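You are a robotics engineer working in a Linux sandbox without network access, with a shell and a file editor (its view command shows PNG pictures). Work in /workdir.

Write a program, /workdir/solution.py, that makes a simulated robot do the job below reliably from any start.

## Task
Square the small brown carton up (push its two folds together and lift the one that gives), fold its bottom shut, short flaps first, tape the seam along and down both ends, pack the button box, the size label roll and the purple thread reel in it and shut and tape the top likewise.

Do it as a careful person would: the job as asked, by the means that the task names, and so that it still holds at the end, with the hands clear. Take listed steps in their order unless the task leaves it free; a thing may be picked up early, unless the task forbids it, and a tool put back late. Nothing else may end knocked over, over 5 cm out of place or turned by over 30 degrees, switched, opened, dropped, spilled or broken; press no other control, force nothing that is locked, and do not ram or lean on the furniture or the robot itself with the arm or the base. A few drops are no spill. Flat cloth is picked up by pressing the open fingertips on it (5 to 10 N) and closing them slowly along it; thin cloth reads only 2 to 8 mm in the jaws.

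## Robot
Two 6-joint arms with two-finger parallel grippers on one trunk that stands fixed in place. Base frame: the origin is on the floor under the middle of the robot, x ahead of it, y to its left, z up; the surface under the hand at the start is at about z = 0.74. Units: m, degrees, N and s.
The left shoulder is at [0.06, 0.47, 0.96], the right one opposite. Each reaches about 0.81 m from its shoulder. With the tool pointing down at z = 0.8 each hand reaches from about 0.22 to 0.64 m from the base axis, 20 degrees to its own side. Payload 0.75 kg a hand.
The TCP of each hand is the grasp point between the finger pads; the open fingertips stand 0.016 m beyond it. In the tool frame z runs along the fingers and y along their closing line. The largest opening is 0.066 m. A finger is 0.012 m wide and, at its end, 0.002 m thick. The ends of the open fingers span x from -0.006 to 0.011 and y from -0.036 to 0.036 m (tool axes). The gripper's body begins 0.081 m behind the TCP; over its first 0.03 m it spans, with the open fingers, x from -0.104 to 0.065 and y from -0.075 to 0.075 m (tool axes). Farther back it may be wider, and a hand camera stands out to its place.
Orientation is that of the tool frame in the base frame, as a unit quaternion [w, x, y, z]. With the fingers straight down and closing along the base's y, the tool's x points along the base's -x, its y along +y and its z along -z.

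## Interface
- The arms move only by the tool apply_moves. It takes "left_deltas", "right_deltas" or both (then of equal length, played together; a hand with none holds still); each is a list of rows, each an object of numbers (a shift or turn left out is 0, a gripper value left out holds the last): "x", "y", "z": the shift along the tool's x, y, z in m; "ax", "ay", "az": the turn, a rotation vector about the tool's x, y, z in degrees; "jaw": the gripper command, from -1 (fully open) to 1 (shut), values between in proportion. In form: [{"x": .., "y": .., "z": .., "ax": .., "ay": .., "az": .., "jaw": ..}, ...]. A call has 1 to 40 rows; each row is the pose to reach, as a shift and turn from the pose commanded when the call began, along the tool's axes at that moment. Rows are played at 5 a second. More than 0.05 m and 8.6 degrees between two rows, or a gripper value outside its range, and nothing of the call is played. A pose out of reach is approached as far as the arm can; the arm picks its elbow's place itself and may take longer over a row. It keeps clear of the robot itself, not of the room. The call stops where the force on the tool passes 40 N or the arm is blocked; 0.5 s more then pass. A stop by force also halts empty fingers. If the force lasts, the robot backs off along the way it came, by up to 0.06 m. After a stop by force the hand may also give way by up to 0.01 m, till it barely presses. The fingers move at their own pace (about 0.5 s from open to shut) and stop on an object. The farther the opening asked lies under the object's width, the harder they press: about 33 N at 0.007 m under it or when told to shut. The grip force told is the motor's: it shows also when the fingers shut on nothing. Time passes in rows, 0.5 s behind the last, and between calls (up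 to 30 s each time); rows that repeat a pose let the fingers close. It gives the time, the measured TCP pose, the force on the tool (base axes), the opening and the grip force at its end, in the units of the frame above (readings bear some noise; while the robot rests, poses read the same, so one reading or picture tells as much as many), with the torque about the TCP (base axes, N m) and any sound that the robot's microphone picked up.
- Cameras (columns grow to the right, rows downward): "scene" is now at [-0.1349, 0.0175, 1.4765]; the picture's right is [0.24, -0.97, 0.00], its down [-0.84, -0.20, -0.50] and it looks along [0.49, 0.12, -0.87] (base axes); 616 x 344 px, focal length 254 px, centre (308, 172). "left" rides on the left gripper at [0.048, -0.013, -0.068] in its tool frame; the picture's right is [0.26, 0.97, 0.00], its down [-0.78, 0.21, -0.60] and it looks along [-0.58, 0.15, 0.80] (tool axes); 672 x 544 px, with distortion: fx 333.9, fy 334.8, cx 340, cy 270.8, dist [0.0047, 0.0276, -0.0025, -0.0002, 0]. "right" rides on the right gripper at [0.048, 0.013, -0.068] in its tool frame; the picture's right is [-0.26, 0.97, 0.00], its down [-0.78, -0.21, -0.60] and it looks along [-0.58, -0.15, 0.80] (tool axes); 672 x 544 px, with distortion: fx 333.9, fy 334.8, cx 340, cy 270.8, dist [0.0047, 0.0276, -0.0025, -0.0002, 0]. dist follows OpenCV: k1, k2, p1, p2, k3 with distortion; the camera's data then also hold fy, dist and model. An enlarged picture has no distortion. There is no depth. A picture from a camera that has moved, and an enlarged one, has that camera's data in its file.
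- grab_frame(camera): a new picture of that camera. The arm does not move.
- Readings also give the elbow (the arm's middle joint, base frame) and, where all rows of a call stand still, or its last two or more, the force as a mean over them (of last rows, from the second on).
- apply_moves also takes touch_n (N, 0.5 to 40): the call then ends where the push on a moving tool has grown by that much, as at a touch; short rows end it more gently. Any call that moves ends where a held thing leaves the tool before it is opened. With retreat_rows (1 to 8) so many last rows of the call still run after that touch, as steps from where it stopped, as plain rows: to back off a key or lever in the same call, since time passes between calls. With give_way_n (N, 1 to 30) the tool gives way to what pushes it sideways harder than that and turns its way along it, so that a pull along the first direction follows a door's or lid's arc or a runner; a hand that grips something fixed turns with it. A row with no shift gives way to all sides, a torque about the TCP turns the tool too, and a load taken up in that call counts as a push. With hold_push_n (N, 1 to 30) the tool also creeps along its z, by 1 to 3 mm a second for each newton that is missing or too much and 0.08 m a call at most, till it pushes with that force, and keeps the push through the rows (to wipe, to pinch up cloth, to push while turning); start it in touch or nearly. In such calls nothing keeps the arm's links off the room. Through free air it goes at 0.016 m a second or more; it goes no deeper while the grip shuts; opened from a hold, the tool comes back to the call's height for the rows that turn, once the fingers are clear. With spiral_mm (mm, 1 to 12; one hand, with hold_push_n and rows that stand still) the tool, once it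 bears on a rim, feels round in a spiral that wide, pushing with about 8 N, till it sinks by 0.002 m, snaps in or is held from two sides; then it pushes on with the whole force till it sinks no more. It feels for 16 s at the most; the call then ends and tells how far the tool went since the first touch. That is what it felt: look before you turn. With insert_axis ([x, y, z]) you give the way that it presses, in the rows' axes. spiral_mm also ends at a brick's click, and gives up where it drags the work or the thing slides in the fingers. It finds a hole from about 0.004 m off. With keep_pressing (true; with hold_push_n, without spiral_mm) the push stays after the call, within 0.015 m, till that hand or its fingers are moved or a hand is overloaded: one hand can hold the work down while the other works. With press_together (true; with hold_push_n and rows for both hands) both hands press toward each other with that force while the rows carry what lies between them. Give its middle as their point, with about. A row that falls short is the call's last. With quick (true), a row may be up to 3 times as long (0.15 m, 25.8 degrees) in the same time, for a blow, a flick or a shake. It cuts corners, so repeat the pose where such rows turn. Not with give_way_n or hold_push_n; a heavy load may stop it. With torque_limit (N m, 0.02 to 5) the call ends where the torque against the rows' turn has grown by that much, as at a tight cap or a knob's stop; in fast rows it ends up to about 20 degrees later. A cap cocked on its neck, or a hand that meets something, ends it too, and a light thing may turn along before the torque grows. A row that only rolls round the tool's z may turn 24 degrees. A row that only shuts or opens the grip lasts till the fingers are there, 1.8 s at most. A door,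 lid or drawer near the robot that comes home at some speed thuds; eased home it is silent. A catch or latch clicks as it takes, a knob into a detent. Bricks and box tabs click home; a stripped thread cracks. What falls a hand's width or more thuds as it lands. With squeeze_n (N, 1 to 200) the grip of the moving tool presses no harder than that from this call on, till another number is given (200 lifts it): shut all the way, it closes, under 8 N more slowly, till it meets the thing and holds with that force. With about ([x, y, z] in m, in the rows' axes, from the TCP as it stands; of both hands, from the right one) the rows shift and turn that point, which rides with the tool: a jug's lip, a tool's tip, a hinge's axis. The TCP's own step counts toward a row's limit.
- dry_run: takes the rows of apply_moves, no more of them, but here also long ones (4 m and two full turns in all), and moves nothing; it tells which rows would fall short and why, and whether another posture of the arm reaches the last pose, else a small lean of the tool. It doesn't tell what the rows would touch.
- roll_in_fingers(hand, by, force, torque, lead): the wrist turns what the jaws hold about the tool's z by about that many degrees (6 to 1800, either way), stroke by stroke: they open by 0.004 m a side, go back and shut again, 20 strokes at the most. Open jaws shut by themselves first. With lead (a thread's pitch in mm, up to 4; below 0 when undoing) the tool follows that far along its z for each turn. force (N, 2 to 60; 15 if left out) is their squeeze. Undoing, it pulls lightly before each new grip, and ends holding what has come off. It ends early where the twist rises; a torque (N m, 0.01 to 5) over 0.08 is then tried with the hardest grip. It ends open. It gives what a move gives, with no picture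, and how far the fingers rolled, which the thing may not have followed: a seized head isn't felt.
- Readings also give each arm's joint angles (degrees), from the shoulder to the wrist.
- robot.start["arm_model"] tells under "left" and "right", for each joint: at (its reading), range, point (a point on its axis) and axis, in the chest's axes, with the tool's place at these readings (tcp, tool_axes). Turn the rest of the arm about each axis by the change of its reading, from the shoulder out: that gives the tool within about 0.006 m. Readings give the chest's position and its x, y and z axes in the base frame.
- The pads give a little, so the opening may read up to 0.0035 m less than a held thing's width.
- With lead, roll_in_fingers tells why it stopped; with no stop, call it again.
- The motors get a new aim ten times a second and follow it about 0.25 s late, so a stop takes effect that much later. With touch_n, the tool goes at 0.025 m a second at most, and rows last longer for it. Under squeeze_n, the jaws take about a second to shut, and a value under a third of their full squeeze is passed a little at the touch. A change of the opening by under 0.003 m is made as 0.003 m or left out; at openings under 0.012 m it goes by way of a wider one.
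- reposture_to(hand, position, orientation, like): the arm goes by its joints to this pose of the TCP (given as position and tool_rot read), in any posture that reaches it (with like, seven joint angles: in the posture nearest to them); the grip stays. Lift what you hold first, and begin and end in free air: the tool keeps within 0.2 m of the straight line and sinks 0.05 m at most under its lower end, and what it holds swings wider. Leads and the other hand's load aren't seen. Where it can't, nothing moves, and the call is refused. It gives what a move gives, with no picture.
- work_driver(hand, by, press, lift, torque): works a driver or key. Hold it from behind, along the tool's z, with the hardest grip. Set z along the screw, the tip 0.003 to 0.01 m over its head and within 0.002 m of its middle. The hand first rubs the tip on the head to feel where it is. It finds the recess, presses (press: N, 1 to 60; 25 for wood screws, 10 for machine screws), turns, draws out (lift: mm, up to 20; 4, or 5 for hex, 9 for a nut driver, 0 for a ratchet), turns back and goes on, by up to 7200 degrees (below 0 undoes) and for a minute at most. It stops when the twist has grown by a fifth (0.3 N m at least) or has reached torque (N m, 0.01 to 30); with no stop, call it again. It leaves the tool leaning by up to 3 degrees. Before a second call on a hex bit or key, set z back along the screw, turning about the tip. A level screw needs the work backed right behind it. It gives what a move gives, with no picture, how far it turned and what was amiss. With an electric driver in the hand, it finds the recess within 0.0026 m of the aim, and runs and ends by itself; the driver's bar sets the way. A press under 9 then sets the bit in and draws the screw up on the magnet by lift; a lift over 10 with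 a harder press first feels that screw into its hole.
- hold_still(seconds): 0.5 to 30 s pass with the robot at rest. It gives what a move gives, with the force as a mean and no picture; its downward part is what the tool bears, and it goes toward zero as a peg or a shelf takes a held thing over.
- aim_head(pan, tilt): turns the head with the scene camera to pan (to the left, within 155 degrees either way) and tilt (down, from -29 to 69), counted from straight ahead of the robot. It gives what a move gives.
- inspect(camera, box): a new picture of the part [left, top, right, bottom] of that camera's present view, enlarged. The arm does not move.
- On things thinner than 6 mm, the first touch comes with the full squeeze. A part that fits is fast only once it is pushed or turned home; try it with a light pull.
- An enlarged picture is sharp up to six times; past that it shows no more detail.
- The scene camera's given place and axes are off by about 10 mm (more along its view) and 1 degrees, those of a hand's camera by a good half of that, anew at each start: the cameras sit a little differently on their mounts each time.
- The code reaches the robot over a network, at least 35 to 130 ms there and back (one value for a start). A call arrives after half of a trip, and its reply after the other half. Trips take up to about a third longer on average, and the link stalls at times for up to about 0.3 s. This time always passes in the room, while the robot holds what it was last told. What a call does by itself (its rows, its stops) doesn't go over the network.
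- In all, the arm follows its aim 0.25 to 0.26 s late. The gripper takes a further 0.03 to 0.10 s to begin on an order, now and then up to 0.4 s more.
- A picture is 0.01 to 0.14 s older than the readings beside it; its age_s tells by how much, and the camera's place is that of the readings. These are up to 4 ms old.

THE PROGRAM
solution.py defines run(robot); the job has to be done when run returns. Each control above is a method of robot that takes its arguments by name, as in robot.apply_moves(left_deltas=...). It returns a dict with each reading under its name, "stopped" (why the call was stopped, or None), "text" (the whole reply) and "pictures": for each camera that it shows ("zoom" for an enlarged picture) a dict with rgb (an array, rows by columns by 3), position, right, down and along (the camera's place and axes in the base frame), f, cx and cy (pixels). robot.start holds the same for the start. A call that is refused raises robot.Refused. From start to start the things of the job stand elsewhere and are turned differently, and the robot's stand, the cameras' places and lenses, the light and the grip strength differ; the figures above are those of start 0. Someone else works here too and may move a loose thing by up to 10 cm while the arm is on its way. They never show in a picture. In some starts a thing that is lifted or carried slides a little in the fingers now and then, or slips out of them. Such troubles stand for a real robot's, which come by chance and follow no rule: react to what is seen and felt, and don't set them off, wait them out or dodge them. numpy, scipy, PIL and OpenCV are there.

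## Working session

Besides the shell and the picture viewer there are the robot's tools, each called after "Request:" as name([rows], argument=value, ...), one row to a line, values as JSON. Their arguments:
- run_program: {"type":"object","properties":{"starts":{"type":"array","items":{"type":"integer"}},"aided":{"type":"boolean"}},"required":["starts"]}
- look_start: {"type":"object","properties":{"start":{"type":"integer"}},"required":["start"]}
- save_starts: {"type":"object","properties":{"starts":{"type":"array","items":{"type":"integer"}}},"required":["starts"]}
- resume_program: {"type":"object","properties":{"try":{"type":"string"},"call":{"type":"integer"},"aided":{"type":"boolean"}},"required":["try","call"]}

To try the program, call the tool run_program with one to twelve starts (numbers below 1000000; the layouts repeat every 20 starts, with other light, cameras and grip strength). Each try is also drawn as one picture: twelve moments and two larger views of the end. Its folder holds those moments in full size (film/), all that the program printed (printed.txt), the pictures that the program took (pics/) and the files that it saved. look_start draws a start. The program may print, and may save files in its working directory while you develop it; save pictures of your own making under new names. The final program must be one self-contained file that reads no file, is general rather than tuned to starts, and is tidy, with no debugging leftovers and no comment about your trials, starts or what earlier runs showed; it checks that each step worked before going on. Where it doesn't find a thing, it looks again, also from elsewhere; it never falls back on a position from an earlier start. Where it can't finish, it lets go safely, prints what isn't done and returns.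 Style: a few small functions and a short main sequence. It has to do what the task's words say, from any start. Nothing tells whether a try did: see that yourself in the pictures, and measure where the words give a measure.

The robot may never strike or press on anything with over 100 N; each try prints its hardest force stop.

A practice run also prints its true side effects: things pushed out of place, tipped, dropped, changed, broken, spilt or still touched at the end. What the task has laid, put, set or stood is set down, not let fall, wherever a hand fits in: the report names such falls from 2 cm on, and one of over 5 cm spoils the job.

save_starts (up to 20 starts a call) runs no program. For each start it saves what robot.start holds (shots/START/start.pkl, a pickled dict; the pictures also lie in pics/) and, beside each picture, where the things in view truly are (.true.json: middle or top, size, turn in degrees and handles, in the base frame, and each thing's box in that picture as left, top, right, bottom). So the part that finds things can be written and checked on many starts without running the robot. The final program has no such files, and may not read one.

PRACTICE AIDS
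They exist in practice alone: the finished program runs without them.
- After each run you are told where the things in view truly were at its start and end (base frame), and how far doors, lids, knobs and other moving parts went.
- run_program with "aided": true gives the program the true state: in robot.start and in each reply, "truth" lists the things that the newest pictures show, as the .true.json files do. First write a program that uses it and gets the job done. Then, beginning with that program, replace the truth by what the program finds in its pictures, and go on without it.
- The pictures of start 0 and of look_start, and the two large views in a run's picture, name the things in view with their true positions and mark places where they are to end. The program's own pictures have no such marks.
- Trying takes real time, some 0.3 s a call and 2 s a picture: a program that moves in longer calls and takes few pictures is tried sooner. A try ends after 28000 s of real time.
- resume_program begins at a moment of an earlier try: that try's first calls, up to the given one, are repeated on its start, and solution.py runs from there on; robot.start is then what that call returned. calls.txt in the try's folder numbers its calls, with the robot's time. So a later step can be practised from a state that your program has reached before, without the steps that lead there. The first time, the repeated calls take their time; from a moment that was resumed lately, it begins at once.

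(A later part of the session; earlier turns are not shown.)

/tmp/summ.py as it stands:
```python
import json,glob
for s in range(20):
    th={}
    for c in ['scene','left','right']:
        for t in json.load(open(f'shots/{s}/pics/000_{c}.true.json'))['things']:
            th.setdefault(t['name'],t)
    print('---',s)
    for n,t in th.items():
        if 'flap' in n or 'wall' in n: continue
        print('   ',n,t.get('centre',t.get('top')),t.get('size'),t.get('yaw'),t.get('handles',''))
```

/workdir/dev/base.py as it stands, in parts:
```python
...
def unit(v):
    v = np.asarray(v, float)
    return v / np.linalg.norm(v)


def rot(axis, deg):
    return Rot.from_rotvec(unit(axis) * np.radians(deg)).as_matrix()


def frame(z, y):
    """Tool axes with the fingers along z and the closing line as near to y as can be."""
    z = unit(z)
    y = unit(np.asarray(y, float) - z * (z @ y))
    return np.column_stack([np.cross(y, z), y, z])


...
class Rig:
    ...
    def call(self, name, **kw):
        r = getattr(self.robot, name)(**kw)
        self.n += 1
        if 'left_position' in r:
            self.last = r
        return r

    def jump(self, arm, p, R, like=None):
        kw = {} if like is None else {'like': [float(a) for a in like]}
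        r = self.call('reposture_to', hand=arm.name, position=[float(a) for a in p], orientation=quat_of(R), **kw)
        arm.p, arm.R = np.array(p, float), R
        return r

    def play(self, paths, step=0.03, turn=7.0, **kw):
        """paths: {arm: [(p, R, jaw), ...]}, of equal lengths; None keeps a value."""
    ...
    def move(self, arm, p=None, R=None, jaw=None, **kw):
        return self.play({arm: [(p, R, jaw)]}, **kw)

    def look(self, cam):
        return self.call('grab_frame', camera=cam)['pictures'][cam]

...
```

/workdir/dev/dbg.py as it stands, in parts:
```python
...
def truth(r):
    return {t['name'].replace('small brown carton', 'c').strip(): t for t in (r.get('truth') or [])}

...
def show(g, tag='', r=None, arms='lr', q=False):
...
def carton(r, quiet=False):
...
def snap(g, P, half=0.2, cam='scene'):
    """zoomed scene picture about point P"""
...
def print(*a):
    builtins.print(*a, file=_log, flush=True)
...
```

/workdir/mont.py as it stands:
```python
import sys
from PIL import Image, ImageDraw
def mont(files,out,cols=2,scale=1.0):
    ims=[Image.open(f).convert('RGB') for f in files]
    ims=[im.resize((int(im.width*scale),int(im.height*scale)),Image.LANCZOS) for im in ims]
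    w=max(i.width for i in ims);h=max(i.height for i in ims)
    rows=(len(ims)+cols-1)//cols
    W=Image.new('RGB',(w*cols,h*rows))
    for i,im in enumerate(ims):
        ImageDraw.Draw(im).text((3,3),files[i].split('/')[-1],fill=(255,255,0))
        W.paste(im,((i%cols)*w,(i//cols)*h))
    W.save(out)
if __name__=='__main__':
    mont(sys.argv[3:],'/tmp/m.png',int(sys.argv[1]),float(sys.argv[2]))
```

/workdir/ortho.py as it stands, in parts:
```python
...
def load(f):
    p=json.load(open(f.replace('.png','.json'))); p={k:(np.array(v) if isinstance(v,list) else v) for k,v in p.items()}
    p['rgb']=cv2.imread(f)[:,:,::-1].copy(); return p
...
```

View /tmp/m.png

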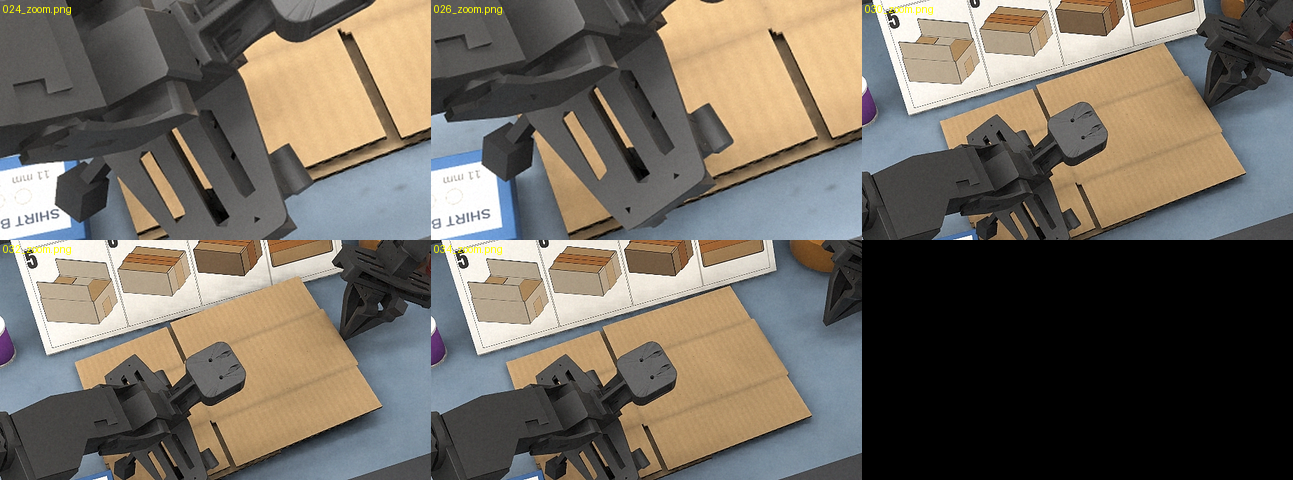

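```bash
cd /workdir; ls; cat dev/base.py
```

```text
dev
lg.sh
mk.sh
mont.py
ortho.py
pics
runs
shots
solution.py
start0
zs.sh
import numpy as np
import cv2
from scipy.spatial.transform import Rotation as Rot, Slerp

X, Y, Z = np.eye(3)
TABLE = 0.74


def unit(v):
    v = np.asarray(v, float)
    return v / np.linalg.norm(v)


def rot(axis, deg):
    return Rot.from_rotvec(unit(axis) * np.radians(deg)).as_matrix()


def frame(z, y):
    """Tool axes with the fingers along z and the closing line as near to y as can be."""
    z = unit(z)
    y = unit(np.asarray(y, float) - z * (z @ y))
    return np.column_stack([np.cross(y, z), y, z])


def quat_of(R):
    x, y, z, w = Rot.from_matrix(R).as_quat()
    return [float(w), float(x), float(y), float(z)]


def mat_of(q):
    return Rot.from_quat([q[1], q[2], q[3], q[0]]).as_matrix()


def turn_between(A, B):
    return np.degrees(Rot.from_matrix(A.T @ B).as_rotvec())


DOWN = frame(-Z, Y)


class Arm:
    def __init__(self, rig, name):
        self.rig, self.name = rig, name
        self.p, self.R = self.pos.copy(), self.axes.copy()
        self.jaw = -1.0

    pos = property(lambda s: np.array(s.rig.last[s.name + '_position']))
    axes = property(lambda s: mat_of(s.rig.last[s.name + '_tool_rot']))
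    force = property(lambda s: np.array(s.rig.last[s.name + '_ft_force']))
    width = property(lambda s: s.rig.last[s.name + '_width'])
    joints = property(lambda s: np.array(s.rig.last[s.name + '_joint angles']))


class Rig:
    def __init__(self, robot):
        self.robot, self.last = robot, robot.start
        self.L, self.R = Arm(self, 'left'), Arm(self, 'right')
        self.n = 0

    def call(self, name, **kw):
        r = getattr(self.robot, name)(**kw)
        self.n += 1
        if 'left_position' in r:
            self.last = r
        return r

    def jump(self, arm, p, R, like=None):
        kw = {} if like is None else {'like': [float(a) for a in like]}
        r = self.call('reposture_to', hand=arm.name, position=[float(a) for a in p], orientation=quat_of(R), **kw)
        arm.p, arm.R = np.array(p, float), R
        return r

    def play(self, paths, step=0.03, turn=7.0, **kw):
        """paths: {arm: [(p, R, jaw), ...]}, of equal lengths; None keeps a value."""
        arms = list(paths)
        cur = {a: (a.p, a.R, a.jaw) for a in arms}
        rows = {a: [] for a in arms}
        for k in range(len(paths[arms[0]])):
            nxt = {}
            for a in arms:
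                w = tuple(paths[a][k]) + (None,) * (3 - len(paths[a][k]))
                nxt[a] = tuple(c if v is None else v for v, c in zip(w, cur[a]))
            n = max(1, *[int(np.ceil(max(np.linalg.norm(nxt[a][0] - cur[a][0]) / step,
                                         np.linalg.norm(turn_between(cur[a][1], nxt[a][1])) / turn) - 1e-6)) for a in arms])
            for a in arms:
                (p0, R0, j0), (p1, R1, j1) = cur[a], nxt[a]
                v = np.radians(turn_between(R0, R1))
                for t in np.arange(1, n + 1) / n:
                    rows[a].append((p0 + (np.asarray(p1) - p0) * t, R0 @ Rot.from_rotvec(v * t).as_matrix(), j1))
            cur = {a: rows[a][-1] for a in arms}
        total = len(rows[arms[0]])
        i = 0
        while i < total:
            n = 1
            while n < 40 and i + n < total and all(np.linalg.norm(turn_between(a.R, rows[a][i + n][1])) < 170 for a in arms):
                n += 1
            args = {}
            for a in arms:
                args[a.name + '_deltas'] = [dict(zip(('x', 'y', 'z', 'ax', 'ay', 'az', 'jaw'), map(float, (*(a.R.T @ (p - a.p)), *turn_between(a.R, R), j))))
                                            for p, R, j in rows[a][i:i + n]]
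            r = self.call('apply_moves', **args, **kw)
            for a in arms:
                a.p, a.R, a.jaw = rows[a][i + n - 1]
            if r['stopped'] or 'out of reach' in r['text']:
                if 'as was asked' not in r['text']: print('STOP', (r['stopped'] or 'short')[:90])
                for a in arms:
                    a.p, a.R = a.pos, a.axes
                return r
            i += n
        return r

    def move(self, arm, p=None, R=None, jaw=None, **kw):
        return self.play({arm: [(p, R, jaw)]}, **kw)

    def look(self, cam):
        return self.call('grab_frame', camera=cam)['pictures'][cam]

    def zoom(self, cam, box):
        return self.call('inspect', camera=cam, box=[float(b) for b in box])['pictures']['zoom']


def project(pic, P):
    d = np.asarray(P, float) - pic['position']
    z = d @ pic['along']
    return np.stack([pic['cx'] + pic['f'] * (d @ pic['right']) / z, pic['cy'] + pic.get('fy', pic['f']) * (d @ pic['down']) / z], -1)
```

```bash
cd /workdir; cat dev/kin.py dev/dbg.py dev/e6.py; cat mk.sh lg.sh zs.sh
```

```text
class Kin:
    """Closed-form kinematics of one arm, from the shoulder to the TCP."""
    UPPER, FORE, HAND, KINK = 0.30594, 0.3, 0.19975, np.radians(11.25)
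    LIMITS = np.array([[-175, 175], [-104, 70], [2, 178], [-175, 175], [-105, 126], [-175, 175]], float)

    def __init__(self, side):
        self.side = side
        self.shoulder = np.array([0.06, 0.47 * side, 0.96])

    def solve(self, p, R):
        """All postures that reach the pose, as (joints in degrees, elbow, wrist)."""
        w = np.asarray(p) - self.HAND * R[:, 2]
        d = w - self.shoulder
        rho, dist = np.hypot(d[0], d[1]), np.linalg.norm(d)
        if dist > self.UPPER + self.FORE - 1e-4 or dist < 0.05:
            return []
        yaw = np.arctan2(d[1], d[0])
        aim = np.arctan2(rho, d[2])
        a1 = aim - np.arccos((self.UPPER ** 2 + dist ** 2 - self.FORE ** 2) / (2 * self.UPPER * dist))
        a2 = aim + np.arccos((self.FORE ** 2 + dist ** 2 - self.UPPER ** 2) / (2 * self.FORE * dist))
        out_dir = np.array([np.cos(yaw), np.sin(yaw), 0])
        elbow = self.shoulder + self.UPPER * (np.sin(a1) * out_dir + np.cos(a1) * Z)
        fore = np.sin(a2) * out_dir + np.cos(a2) * Z
        side = np.cross(Z, out_dir)
        M = np.column_stack([np.cross(side, fore), side, fore]).T @ R @ np.diag([1., 1, 1])
        found = []
        for s in (1, -1):
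            pitch = s * np.arccos(np.clip(M[2, 2], -1, 1))
            roll = np.arctan2(s * M[1, 2], s * M[0, 2])
            spin = np.arctan2(s * M[2, 1], -s * M[2, 0])
            q = np.degrees([-self.side * yaw, a1 - self.KINK, a2 - a1 + self.KINK, -self.side * roll, pitch, -self.side * spin])
            found.append((q, elbow, w))
        return found

    def margin(self, q):
        return np.minimum(q - self.LIMITS[:, 0], self.LIMITS[:, 1] - q).min()

# ---- debugging helpers
def truth(r):
    return {t['name'].replace('small brown carton', 'c').strip(): t for t in (r.get('truth') or [])}

def extra(r):
    skip = ('clock', 'left_', 'right_', 'chest', 'head', 'left joints', 'right joints')
    return ' | '.join(l for l in r['text'].split('\n') if not l.startswith(skip) and not l.startswith('stop'))

def show(g, tag='', r=None, arms='lr', q=False):
    r = r or g.last
    f = lambda v, k=1: ' '.join('%d' % round(x*k) for x in v)
    s = '#%d %s' % (g.n, tag)
    for a in (g.L, g.R):
        if a.name[0] in arms:
            s += ' |%s %s e %s F %s w%d' % (a.name[0].upper(), f(a.pos, 1000), f(a.pos - a.p, 1000), f(a.force), a.width*1000)
            er = a.R @ turn_between(a.R, a.axes)
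            if np.linalg.norm(er) > 2.5: s += ' r ' + f(er)
            if q: s += ' q ' + f(a.joints[[0,1,3,4,5,6]])
    e = extra(r)
    if e: s += '\n    ' + e
    print(s)

def carton(r, quiet=False):
    t = truth(r)
    c = t.get('c')
    s = ''
    if c: s = 'carton %s yaw %s tilt %s z %s;' % (c['centre'], c['yaw'], c['tilt'], c['foot_top_z'])
    s += ' '.join('%s=%s' % (''.join(w[0] if w not in ('back','bottom') else w[:2] for w in k.split()[1:]), v['now']) for k, v in sorted(t.items()) if 'now' in v and k.startswith('c ') and abs(v['now']) > 0.5)
    print('    ', s)
    return t

def snap(g, P, half=0.2, cam='scene'):
    """zoomed scene picture about point P"""
    if not hasattr(g, 'view') or g.view[0] != tuple(g.last['head pan, tilt']):
        g.view = (tuple(g.last['head pan, tilt']), g.look('scene'))
    pic = g.view[1]
    u, v = project(pic, P)
    w = pic['f'] * half / ((np.asarray(P) - pic['position']) @ pic['along'])
    r = g.call('inspect', camera='scene', box=[int(max(0,u - w)), int(max(0,v - w * .56)), int(min(616,u + w)), int(min(344,v + w * .56))])
    carton(r)
    return r
np.set_printoptions(suppress=True, linewidth=200)
import builtins
_log = open('log.txt', 'w')
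def print(*a):
    builtins.print(*a, file=_log, flush=True)
def cam_at(C, along, right, side=-1):
    Rc = np.column_stack([[0.26*side, 0.97, 0.0], [-0.78, 0.21*side, -0.60], [-0.58, 0.15*side, 0.80]])
    u,_,vt = np.linalg.svd(Rc); Rc = u@vt
    a = unit(along); r_ = unit(np.array(right) - a * (a @ right))
    R = np.column_stack([r_, np.cross(a, r_), a]) @ Rc.T
    return np.array(C) - R @ [0.048, -0.013*side, -0.068], R

def lean(d, deg, y):
    return frame(np.sin(np.radians(deg))*unit(d) - np.cos(np.radians(deg))*Z, y)
def tcp(tip, R): return np.asarray(tip) - 0.016*R[:, 2]

def run(robot):
    g = Rig(robot)
    g.call('aim_head', pan=-20, tilt=50)
    c = np.array([0.378, -0.118, 0.74]); u = rot(Z, -87) @ X; v = np.cross(Z, u)
    def ok(p, R):
        a = g.R; row = dict(zip(('x', 'y', 'z', 'ax', 'ay', 'az'), map(float, (*(a.R.T @ (p - a.p)), *turn_between(a.R, R)))))
        return g.call('dry_run', right_deltas=[row])['text']
    g.jump(g.R, [0.35, -0.2, 0.95], DOWN)
    for R, p in ((DOWN, [0.15, -0.2, 0.76]), (DOWN, [0.15, -0.2, 0.70]), (rot(Z, 90) @ DOWN, [0.15, -0.2, 0.74])):
        g.jump(g.R, [0.33, -0.2, 0.95], R)
        a = g.R
        rows = [dict(zip('xyz', map(float, a.R.T @ (np.array(q) - a.p)))) for q in ([0.33, -0.2, p[2]], p)]
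        print(g.call('dry_run', right_deltas=rows)['text'][:330])
        rows = [dict(zip('xyz', map(float, a.R.T @ (np.array(q) - a.p)))) for q in ([0.12, -0.2, 0.95], [0.12, -0.2, 0.7])]
        print(g.call('dry_run', right_deltas=rows)['text'][:330])
    RL = rot(v, -30) @ lean(v, 18, v); print(RL[:, 2]); RR = lean(-u, 33, -u)
    tl = tcp(c - 0.015*u - 0.114*v + 0.033*RL[:, 1], RL); tr = tcp(c + 0.237*u, RR)
    g.jump(g.R, tr + 0.1*Z, RR); g.jump(g.L, tl + 0.1*Z, RL)
    g.play({g.L: [(tl + 0.03*Z - 0.012*v, RL, -1)], g.R: [(tr + 0.025*Z, RR, 1)]}); show(g, q=True)
    for a in (g.L, g.R):
        r = g.move(a, a.p - 0.04*Z, step=0.003, touch_n=12)
    show(g, 'touch'); print(tl)
    z0 = g.L.pos[2]
    goal = np.array([*(tl - 0.008*v)[:2], z0 + 0.012])
    g.move(g.L, goal)
    for k in range(2): g.move(g.L, g.L.p + goal - g.L.pos)
    show(g, 'ready', arms='l'); snap(g, tl, 0.1)
    g.move(g.L, g.L.p + 0.022*v - 0.020*Z, step=0.003); show(g, 'pinned', arms='l')
    snap(g, tl, 0.1)
    g.move(g.R, g.R.p - 0.025*u + 0.001*Z, step=0.004); show(g, 'in'); t = carton(g.last)
    c = np.array(t['c']['centre']); c[2] = 0.74
    hinge = c + 0.095*u
    z0 = g.R.p[2] - tr[2]
    def at(a, r=0.114):
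        return (tcp(hinge + r*(np.cos(np.radians(a))*u + np.sin(np.radians(a))*Z) + z0*Z, RR),)
    for a0, a1 in ((0, 6), (6, 14)):
        g.play({g.R: [at(a) for a in np.linspace(a0, a1, 8)]}); show(g, 'arc %d' % a1)
        snap(g, c + 0.06*u + 0.05*Z, 0.25)
    g.move(g.R, g.R.p + 0.08*u, step=0.01); show(g, 'back'); carton(g.last)
    snap(g, c + 0.06*u + 0.05*Z, 0.25)
    g.call('hold_still', seconds=5); carton(g.last)
#!/bin/bash
cd /workdir; cat dev/base.py dev/kin.py dev/dbg.py "$@" > solution.py
#!/bin/bash
d=$(ls -d /workdir/runs/* | tail -1); echo $d; cut -c1-${1:-220} $d/log.txt; cat $d/printed.txt | tail -20
#!/bin/bash
# montage of the zoom pictures of the last run: cols scale first last [pattern]
d=$(ls -d /workdir/runs/* | tail -1); rm -f /tmp/m.png
python3 /workdir/mont.py $1 $2 $(ls $d/pics/*.png | grep -E "${5:-zoom}" | grep -v /000_ | sed -n "${3:-1},${4:-99}p")
```

View /workdir/start0/pics/000_scene.png

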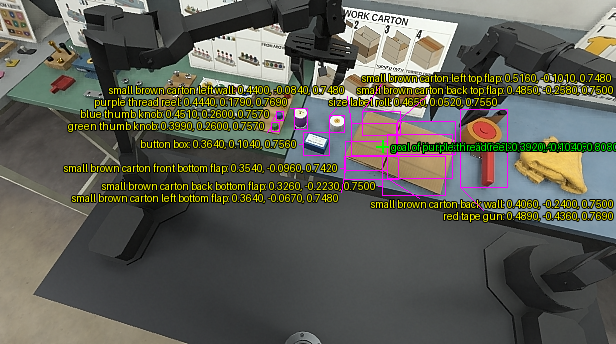

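```bash
cd /workdir; ls runs; ls runs/* | head -30; python3 /tmp/summ.py 2>/dev/null | head -40; ls shots/6/pics; python3 -c "
import json
d=json.load(open('shots/6/pics/000_scene.true.json'))
for t in (d if isinstance(d,list) else d.get('things',d)): print(t)
"
```

```text
002_start1
003_start1
004_start1
005_start1
006_start2
007_start1
008_start1
009_start1
010_start1
011_start1
012_start1
013_start1
014_start1
015_start1
016_start1
runs/002_start1:
pics

runs/003_start1:
calls.txt
film
film.png
pics
printed.txt
solution.py

runs/004_start1:
calls.txt
film
film.png
pics
printed.txt
solution.py

runs/005_start1:
calls.txt
film
film.png
pics
printed.txt
solution.py

runs/006_start2:
calls.txt
film
--- 0
    small brown carton [0.434, -0.113, 0.742] [0.19, 0.096, 0.004] -102.0 
    button box [0.364, 0.104, 0.756] [0.075, 0.048, 0.032] 82.0 
    small brown carton inside [0.392, -0.104, 0.808] [0.178, 0.118] -102.0 
    size label roll [0.465, 0.052, 0.755] [0.05, 0.05, 0.03] 161.0 
    purple thread reel [0.444, 0.179, 0.769] [0.044, 0.044, 0.058] -99.0 
    green thumb knob [0.399, 0.26, 0.757] [0.026, 0.024, 0.018] -90.0 
    blue thumb knob [0.451, 0.26, 0.757] [0.026, 0.024, 0.018] -90.0 
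    red tape gun [0.489, -0.436, 0.769] [0.307, 0.125, 0.058] -6.0 [[0.395, -0.444, 0.769]]
--- 1
    small brown carton [0.378, -0.118, 0.742] [0.19, 0.096, 0.004] -87.0 
    button box [0.283, 0.024, 0.756] [0.075, 0.048, 0.032] 83.0 
    small brown carton inside [0.336, -0.12, 0.808] [0.178, 0.118] -87.0 
    size label roll [0.378, 0.09, 0.755] [0.05, 0.05, 0.03] 88.0 
    purple thread reel [0.532, 0.101, 0.769] [0.044, 0.044, 0.058] 134.0 
    carton leaflet [0.61, -0.165, 0.873] [0.42, 0.193, 0.265] -89.0 
    green thumb knob [0.349, 0.21, 0.757] [0.026, 0.024, 0.018] -90.0 
    blue thumb knob [0.401, 0.21, 0.757] [0.026, 0.024, 0.018] -90.0 
--- 2
    small brown carton [0.354, -0.058, 0.742] [0.19, 0.096, 0.004] -89.0 
    button box [0.325, 0.137, 0.756] [0.075, 0.048, 0.032] -84.0 
    small brown carton inside [0.312, -0.059, 0.808] [0.178, 0.118] -89.0 
    size label roll [0.445, 0.086, 0.755] [0.05, 0.05, 0.03] -168.0 
    purple thread reel [0.485, 0.166, 0.769] [0.044, 0.044, 0.058] -140.0 
    green thumb knob [0.349, 0.31, 0.757] [0.026, 0.024, 0.018] -90.0 
    blue thumb knob [0.401, 0.31, 0.757] [0.026, 0.024, 0.018] -90.0 
    carton leaflet [0.641, -0.063, 0.873] [0.42, 0.193, 0.265] -90.0 
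--- 3
    small brown carton [0.347, -0.129, 0.742] [0.19, 0.096, 0.004] -100.0 
    button box [0.437, 0.13, 0.756] [0.075, 0.048, 0.032] 27.0 
    small brown carton inside [0.306, -0.122, 0.808] [0.178, 0.118] -100.0 
    size label roll [0.311, 0.056, 0.755] [0.05, 0.05, 0.03] 44.0 
    purple thread reel [0.454, 0.02, 0.769] [0.044, 0.044, 0.058] 68.0 
    green thumb knob [0.349, 0.21, 0.757] [0.026, 0.024, 0.018] -90.0 
    blue thumb knob [0.401, 0.21, 0.757] [0.026, 0.024, 0.018] -90.0 
    yellow thumb knob [0.453, 0.21, 0.757] [0.026, 0.024, 0.018] -90.0 
--- 4
    small brown carton [0.355, -0.106, 0.742] [0.19, 0.096, 0.004] -96.0 
    button box [0.285, 0.063, 0.756] [0.075, 0.048, 0.032] -98.0 
    small brown carton inside [0.313, -0.101, 0.808] [0.178, 0.118] -96.0 
000_left.json
000_left.png
000_left.true.json
000_right.json
000_right.png
000_right.true.json
000_scene.json
000_scene.png
000_scene.true.json
{'name': 'small brown carton', 'centre': [0.477, -0.115, 0.742], 'size': [0.19, 0.096, 0.004], 'yaw': -90.0, 'tilt': 0, 'foot_top_z': [0.74, 0.743]}
{'name': 'button box', 'centre': [0.369, 0.05, 0.756], 'size': [0.075, 0.048, 0.032], 'yaw': -152.0, 'tilt': 0, 'foot_top_z': [0.74, 0.772], 'box': [264, 159, 284, 181]}
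{'name': 'small brown carton inside', 'top': [0.435, -0.115, 0.808], 'size': [0.178, 0.118], 'yaw': -90.0}
{'name': 'size label roll', 'centre': [0.498, 0.131, 0.755], 'size': [0.05, 0.05, 0.03], 'yaw': 73.0, 'tilt': 0, 'foot_top_z': [0.74, 0.77], 'box': [247, 142, 260, 155]}
{'name': 'purple thread reel', 'centre': [0.507, 0.04, 0.769], 'size': [0.044, 0.044, 0.058], 'yaw': -40.0, 'tilt': 0, 'foot_top_z': [0.74, 0.798], 'box': [268, 134, 279, 150]}
{'name': 'small brown carton left bottom flap', 'centre': [0.4, -0.085, 0.748], 'handles': [[0.375, -0.106, 0.749]], 'moves': 'turns', 'axis': [0.0, -1.0, 0.03], 'pivot': [0.433, -0.085, 0.748], 'now': 0.0, 'shut_open': [90.0, 0.0], 'box': [290, 153, 321, 170]}
{'name': 'small brown carton front bottom flap', 'centre': [0.396, -0.115, 0.742], 'handles': [[0.371, -0.084, 0.742]], 'moves': 'turns', 'axis': [0.0, 1.0, 0.0], 'pivot': [0.429, -0.115, 0.742], 'now': 0.0, 'shut_open': [90.0, 0.0], 'box': [292, 155, 335, 171]}
{'name': 'small brown carton back bottom flap', 'centre': [0.396, -0.245, 0.75], 'handles': [[0.371, -0.276, 0.75]], 'moves': 'turns', 'axis': [0.0, -1.0, 0.0], 'pivot': [0.429, -0.245, 0.75], 'now': 0.0, 'shut_open': [90.0, 0.0], 'box': [320, 149, 365, 166]}
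{'name': 'green thumb knob', 'centre': [0.449, 0.21, 0.757], 'size': [0.026, 0.024, 0.018], 'yaw': -90.0, 'tilt': 0, 'foot_top_z': [0.748, 0.766], 'box': [231, 156, 238, 163]}
{'name': 'small brown carton left wall', 'centre': [0.477, -0.085, 0.748], 'moves': 'turns', 'axis': [-1.0, 0.0, 0.0], 'pivot': [0.477, -0.15, 0.748], 'now': 2.0, 'shut_open': [90.0, 0.0], 'box': [287, 138, 319, 157]}
{'name': 'blue thumb knob', 'centre': [0.501, 0.21, 0.757], 'size': [0.026, 0.024, 0.018], 'yaw': -90.0, 'tilt': 0, 'foot_top_z': [0.748, 0.766], 'box': [232, 146, 239, 153]}
{'name': 'tension spring', 'centre': [0.449, 0.26, 0.757], 'size': [0.015, 0.015, 0.018], 'yaw': -90.0, 'tilt': 0, 'foot_top_z': [0.748, 0.766]}
{'name': 'small brown carton back wall', 'centre': [0.477, -0.245, 0.75], 'moves': 'turns', 'axis': [-1.0, 0.0, 0.0], 'pivot': [0.477, -0.34, 0.748], 'now': 178.0, 'shut_open': [90.0, 0.0], 'box': [315, 132, 361, 154]}
{'name': 'tension spring', 'centre': [0.501, 0.26, 0.757], 'size': [0.015, 0.015, 0.018], 'yaw': -90.0, 'tilt': 0, 'foot_top_z': [0.748, 0.766]}
{'name': 'yellow thumb knob', 'centre': [0.553, 0.21, 0.757], 'size': [0.026, 0.024, 0.018], 'yaw': -90.0, 'tilt': 0, 'foot_top_z': [0.748, 0.766]}
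{'name': 'spring peg board', 'centre': [0.527, 0.235, 0.747], 'size': [0.092, 0.2, 0.015], 'yaw': -90.0, 'tilt': 0, 'foot_top_z': [0.74, 0.755], 'box': [218, 130, 241, 167]}
```

```bash
cd /workdir; cat > dev/e7.py <<'EOF'

def lean(d, deg, y):
    return frame(np.sin(np.radians(deg))*unit(d) - np.cos(np.radians(deg))*Z, y)
def tcp(tip, R): return np.asarray(tip) - 0.016*R[:, 2]
def settle(g, a, goal, n=2, **kw):
    g.move(a, goal, **kw)
    for k in range(n): g.move(a, a.p + goal - a.pos)

def run(robot):
    g = Rig(robot)
    g.call('aim_head', pan=-20, tilt=50)
    c = np.array([0.477, -0.115, 0.74]); u = rot(Z, -90) @ X; v = np.cross(Z, u)
    RL = rot(v, -25) @ lean(v, 25, v); print(RL); RR = lean(-u, 33, -u)
    tl = tcp(c + 0.010*u - 0.114*v + 0.033*RL[:, 1], RL); tr = tcp(c + 0.237*u, RR)
    g.jump(g.R, tr + 0.1*Z, RR); g.jump(g.L, tl + 0.1*Z, RL)
    g.play({g.L: [(tl + 0.03*Z - 0.015*v, RL, -1)], g.R: [(tr + 0.025*Z, RR, 1)]}); show(g, q=True)
    for a in (g.L, g.R):
        r = g.move(a, a.p - 0.04*Z, step=0.003, touch_n=12)
    show(g, 'touch'); print(tl)
    g.look('left')
    z0 = g.L.pos[2]
    goal = np.array([*(tl - 0.010*v)[:2], z0 + 0.010])
    settle(g, g.L, goal)
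    show(g, 'ready', arms='l'); snap(g, tl, 0.1); g.look('left')
    g.move(g.L, g.L.p + 0.022*v - 0.006*Z, step=0.003); show(g, 'fwd', arms='l'); g.look('left')
    g.move(g.L, g.L.p + 0.004*v - 0.016*Z, step=0.003); show(g, 'pinned', arms='l')
    snap(g, tl, 0.1); g.look('left')
    g.move(g.R, g.R.p - 0.025*u + 0.001*Z, step=0.004); show(g, 'in'); t = carton(g.last)
    c = np.array(t['c']['centre']); c[2] = 0.74
    hinge = c + 0.095*u
    z0 = g.R.p[2] - tr[2]
    def at(a, r=0.114):
        return (tcp(hinge + r*(np.cos(np.radians(a))*u + np.sin(np.radians(a))*Z) + z0*Z, RR),)
    for a0, a1 in ((0, 6), (6, 14)):
        g.play({g.R: [at(a) for a in np.linspace(a0, a1, 8)]}); show(g, 'arc %d' % a1)
        snap(g, c + 0.06*u + 0.05*Z, 0.25); g.look('left')
    g.move(g.R, g.R.p + 0.08*u, step=0.01); show(g, 'back'); carton(g.last)
    snap(g, c + 0.06*u + 0.05*Z, 0.25)
    g.call('hold_still', seconds=5); carton(g.last)
EOF
./mk.sh dev/e7.py
```

```text
(no output)
```

Request:
run_program(starts=[6], aided=true)

```text
start 6: the program ran to its end; ended at 33 s after 28 calls; force stops 0; side effects: parcel front bottom is still touched; picture: runs/017_start6/film.png
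truly, at the start (base frame, m): small brown carton middle [0.477, -0.115, 0.742], turned -90.0 degrees; button box middle [0.369, 0.05, 0.756], turned -152.0 degrees; small brown carton inside top [0.435, -0.115, 0.808], turned -90.0 degrees; size label roll middle [0.498, 0.131, 0.755], turned 73.0 degrees; purple thread reel middle [0.507, 0.04, 0.769], turned -40.0 degrees; small brown carton left bottom flap middle [0.4, -0.085, 0.748], turned to 0.0 degrees (shut 90.0, open 0.0); small brown carton front bottom flap middle [0.396, -0.115, 0.742], turned to 0.0 degrees (shut 90.0, open 0.0); small brown carton back bottom flap middle [0.396, -0.245, 0.75], turned to 0.0 degrees (shut 90.0, open 0.0); green thumb knob middle [0.449, 0.21, 0.757], turned -90.0 degrees; small brown carton left wall middle [0.477, -0.085, 0.748], turned to 2.0 degrees (shut 90.0, open 0.0); blue thumb knob middle [0.501, 0.21, 0.757], turned -90.0 degrees; tension spring middle [0.449, 0.26, 0.757], turned -90.0 degrees; small brown carton back wall middle [0.477, -0.245, 0.75], turned to 178.0 degrees (shut 90.0, open 0.0); tension spring middle [0.501, 0.26, 0.757], turned -90.0 degrees; yellow thumb knob middle [0.553, 0.21, 0.757], turned -90.0 degrees; spring peg board middle [0.527, 0.235, 0.747], turned -90.0 degrees
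truly, at the end (base frame, m): small brown carton middle [0.496, -0.113, 0.742], turned -88.0 degrees; button box middle [0.369, 0.05, 0.756], turned -152.0 degrees; small brown carton inside top [0.454, -0.114, 0.808], turned -88.0 degrees; size label roll middle [0.498, 0.131, 0.755], turned 73.0 degrees; purple thread reel middle [0.507, 0.04, 0.769], turned -40.0 degrees; small brown carton front bottom flap middle [0.415, -0.116, 0.742], turned to -0.1 degrees (shut 90.0, open 0.0); small brown carton left bottom flap middle [0.417, -0.085, 0.748], turned to 0.2 degrees (shut 90.0, open 0.0); red tape gun middle [0.526, -0.456, 0.769], turned 10.0 degrees; small brown carton left wall middle [0.495, -0.082, 0.748], turned to 2.0 degrees (shut 90.0, open 0.0); small brown carton back bottom flap middle [0.419, -0.245, 0.75], turned to 0.0 degrees (shut 90.0, open 0.0); small brown carton right wall middle [0.502, -0.273, 0.744], turned to 2.0 degrees (shut 90.0, open 0.0); small brown carton right bottom flap middle [0.425, -0.275, 0.744], turned to -0.0 degrees (shut 90.0, open 0.0); small brown carton back wall middle [0.501, -0.242, 0.75], turned to 178.0 degrees (shut 90.0, open 0.0); small brown carton left top flap middle [0.572, -0.08, 0.748], turned to 0.0 degrees (shut 90.0, open 0.0); small brown carton front top flap middle [0.577, -0.109, 0.742], turned to 0.0 degrees (shut 90.0, open 0.0); small brown carton back top flap middle [0.582, -0.239, 0.75], turned to 0.0 degrees (shut 90.0, open 0.0)
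truly, parts that move: small brown carton left bottom flap turns from 90 (shut) to 0 (open) degrees: 0 at the start, 0 to 0.2 on the way, 0.2 at the end; small brown carton front bottom flap turns from 90 (shut) to 0 (open) degrees: 0 at the start, -0.1 to 0 on the way, -0.1 at the end; small brown carton back bottom flap turns from 90 (shut) to 0 (open) degrees: 0 at the start, 0 to 0 on the way, 0 at the end; small brown carton left wall turns from 90 (shut) to 0 (open) degrees: 2 at the start, 2 to 10.2 on the way, 2 at the end; small brown carton back wall turns from 90 (shut) to 0 (open) degrees: 178 at the start, 169.8 to 178 on the way, 178 at the end; small brown carton back top flap turns from 90 (shut) to 0 (open) degrees: 0 at the start, 0 to 0 on the way, 0 at the end; small brown carton front top flap turns from 90 (shut) to 0 (open) degrees: 0 at the start, 0 to 0 on the way, 0 at the end; small brown carton left top flap turns from 90 (shut) to 0 (open) degrees: 0 at the start, 0 to 0 on the way, 0 at the end
```

```bash
cd /workdir; ./lg.sh; ./zs.sh 3 0.6 1 6 left
```

```text
/workdir/runs/017_start6
[[-0.          0.90630779  0.42261826]
 [ 0.90630779  0.1786062  -0.38302222]
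 [-0.42261826  0.38302222 -0.8213938 ]]
#4  |L 371 -109 788 e 0 4 -8 F 1 -2 4 w66 q 66 56 58 -23 37 -4 |R 475 -360 776 e -2 0 -2 F 2 0 3 w0 q 0 35 104 44 51 -32
#6 touch |L 371 -109 772 e 0 0 0 F 0 -1 1 w66 |R 473 -360 756 e 0 0 0 F -1 -1 0 w0
[ 0.38614626 -0.11297764  0.76578203]
#10 ready |L 378 -115 785 e -2 -4 7 F -3 6 4 w66
     carton [0.477, -0.115, 0.742] yaw -90.0 tilt 0 z [0.74, 0.743];baw=178.0 lw=2.0
#14 fwd |L 398 -114 776 e -4 -3 3 F -9 16 4 w66
#16 pinned |L 403 -121 775 e -3 -10 19 F -8 14 11 w65
     carton [0.491, -0.121, 0.742] yaw -92.0 tilt 0 z [0.74, 0.744];baw=178.0 lw=2.0
#19 in |L 403 -121 775 e -3 -10 19 F -7 11 11 w65 |R 474 -353 756 e 1 -17 -1 F -3 -9 5 w0
     carton [0.491, -0.121, 0.742] yaw -92.0 tilt 0 z [0.74, 0.744];baw=178.0 lw=2.0
#20 arc 6 |L 407 -119 775 e 1 -8 19 F -6 10 9 w65 |R 491 -346 760 e 0 -8 -9 F 1 -1 -7 w0
     carton [0.496, -0.113, 0.742] yaw -88.0 tilt 0 z [0.74, 0.744];baw=176.1 lw=3.9
#23 arc 14 |L 407 -119 775 e 1 -8 19 F -4 8 9 w65 |R 492 -344 775 e 1 -9 -9 F 5 -2 -6 w0
     carton [0.496, -0.112, 0.743] yaw -88.0 tilt 1 z [0.741, 0.745];baw=169.8 lw=10.2
#26 back |L 407 -119 775 e 1 -8 19 F -5 8 10 w65 |R 489 -412 780 e -2 3 -4 F -3 2 -2 w0
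     carton [0.496, -0.112, 0.742] yaw -88.0 tilt 0 z [0.74, 0.744];baw=178.0 lw=2.0
     carton [0.496, -0.112, 0.742] yaw -88.0 tilt 0 z [0.74, 0.744];baw=178.0 lw=2.0
     carton [0.496, -0.113, 0.742] yaw -88.0 tilt 0 z [0.74, 0.744];baw=178.0 lw=2.0
```

View /tmp/m.png

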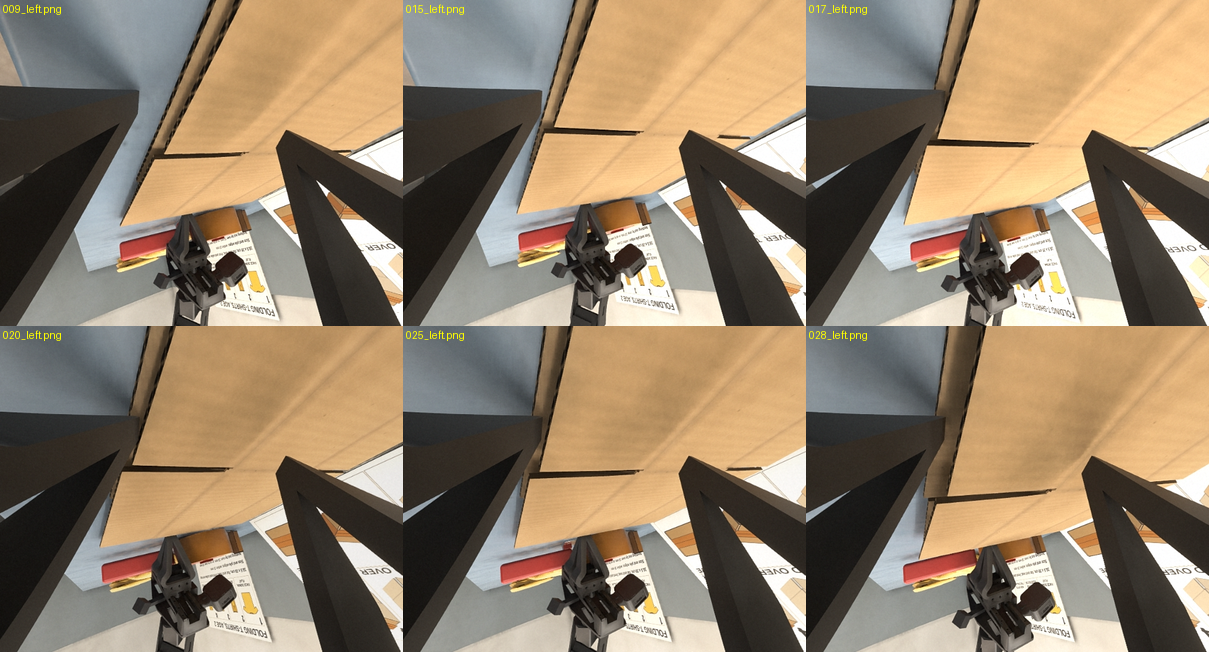

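```bash
cd /workdir; cat >> dev/dbg.py <<'EOF'

def lean(d, deg, y):
    return frame(np.sin(np.radians(deg))*unit(d) - np.cos(np.radians(deg))*Z, y)
def tcp(tip, R): return np.asarray(tip) - 0.016*R[:, 2]
def settle(g, a, goal, n=2, **kw):
    g.move(a, goal, **kw)
    for k in range(n): g.move(a, a.p + goal - a.pos)
def cpose(g):
    t = truth(g.last)['c']; c = np.array(t['centre']); u = rot(Z, t['yaw']) @ X
    c[2] = 0.74
    return c, u, np.cross(Z, u)
EOF
cat > dev/e8.py <<'EOF'

def run(robot):
    g = Rig(robot)
    g.call('aim_head', pan=-20, tilt=50)
    c = np.array([0.477, -0.115, 0.74]); u = rot(Z, -90) @ X; v = np.cross(Z, u)
    RL = rot(v, -20) @ lean(v, 38, v); RR = lean(-u, 33, -u)
    tl = tcp(c + 0.010*u - 0.114*v, RL); tr = tcp(c + 0.237*u, RR)
    g.jump(g.R, tr + 0.1*Z, RR); g.jump(g.L, tl + 0.1*Z, RL)
    g.play({g.L: [(tl + 0.03*Z - 0.020*v, RL, 1)], g.R: [(tr + 0.025*Z, RR, 1)]}); show(g, q=True)
    for a in (g.L, g.R):
        r = g.move(a, a.p - 0.04*Z, step=0.003, touch_n=12)
    show(g, 'touch'); print(tl)
    z0 = g.L.pos[2]
    goal = np.array([*(tl - 0.012*v)[:2], z0 + 0.010])
    settle(g, g.L, goal)
    show(g, 'ready', arms='l'); g.look('left')
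    g.move(g.L, g.L.p + 0.020*v - 0.006*Z, step=0.003); show(g, 'fwd', arms='l')
    g.move(g.L, g.L.p + 0.004*v - 0.016*Z, step=0.003); show(g, 'pinned', arms='l')
    snap(g, tl, 0.1); g.look('left')
    c, u, v = cpose(g)
    g.move(g.R, g.R.p - 0.025*u + 0.001*Z, step=0.004); show(g, 'in'); t = carton(g.last)
    c, u, v = cpose(g)
    hinge = c + 0.095*u
    z0 = g.R.p[2] - tr[2]
    def at(a):
        R = lean(-u, np.interp(a, [15, 60], [33, 70]), -u)
        r = np.interp(a, [0, 60], [0.114, 0.105])
        return tcp(hinge + r*(np.cos(np.radians(a))*u + np.sin(np.radians(a))*Z) + z0*Z, R), R
    for a0, a1 in ((0, 20), (20, 45), (45, 70), (70, 95), (95, 45), (45, 20), (20, 130), (130, 80), (80, 40)):
        g.play({g.R: [at(a) for a in np.linspace(a0, a1, 2 + abs(a1 - a0)//3)]}); show(g, 'arc %d' % a1)
        snap(g, c + 0.06*u + 0.05*Z, 0.25)
    g.call('hold_still', seconds=10); carton(g.last)
EOF
./mk.sh dev/e8.py
```

```text
(no output)
```

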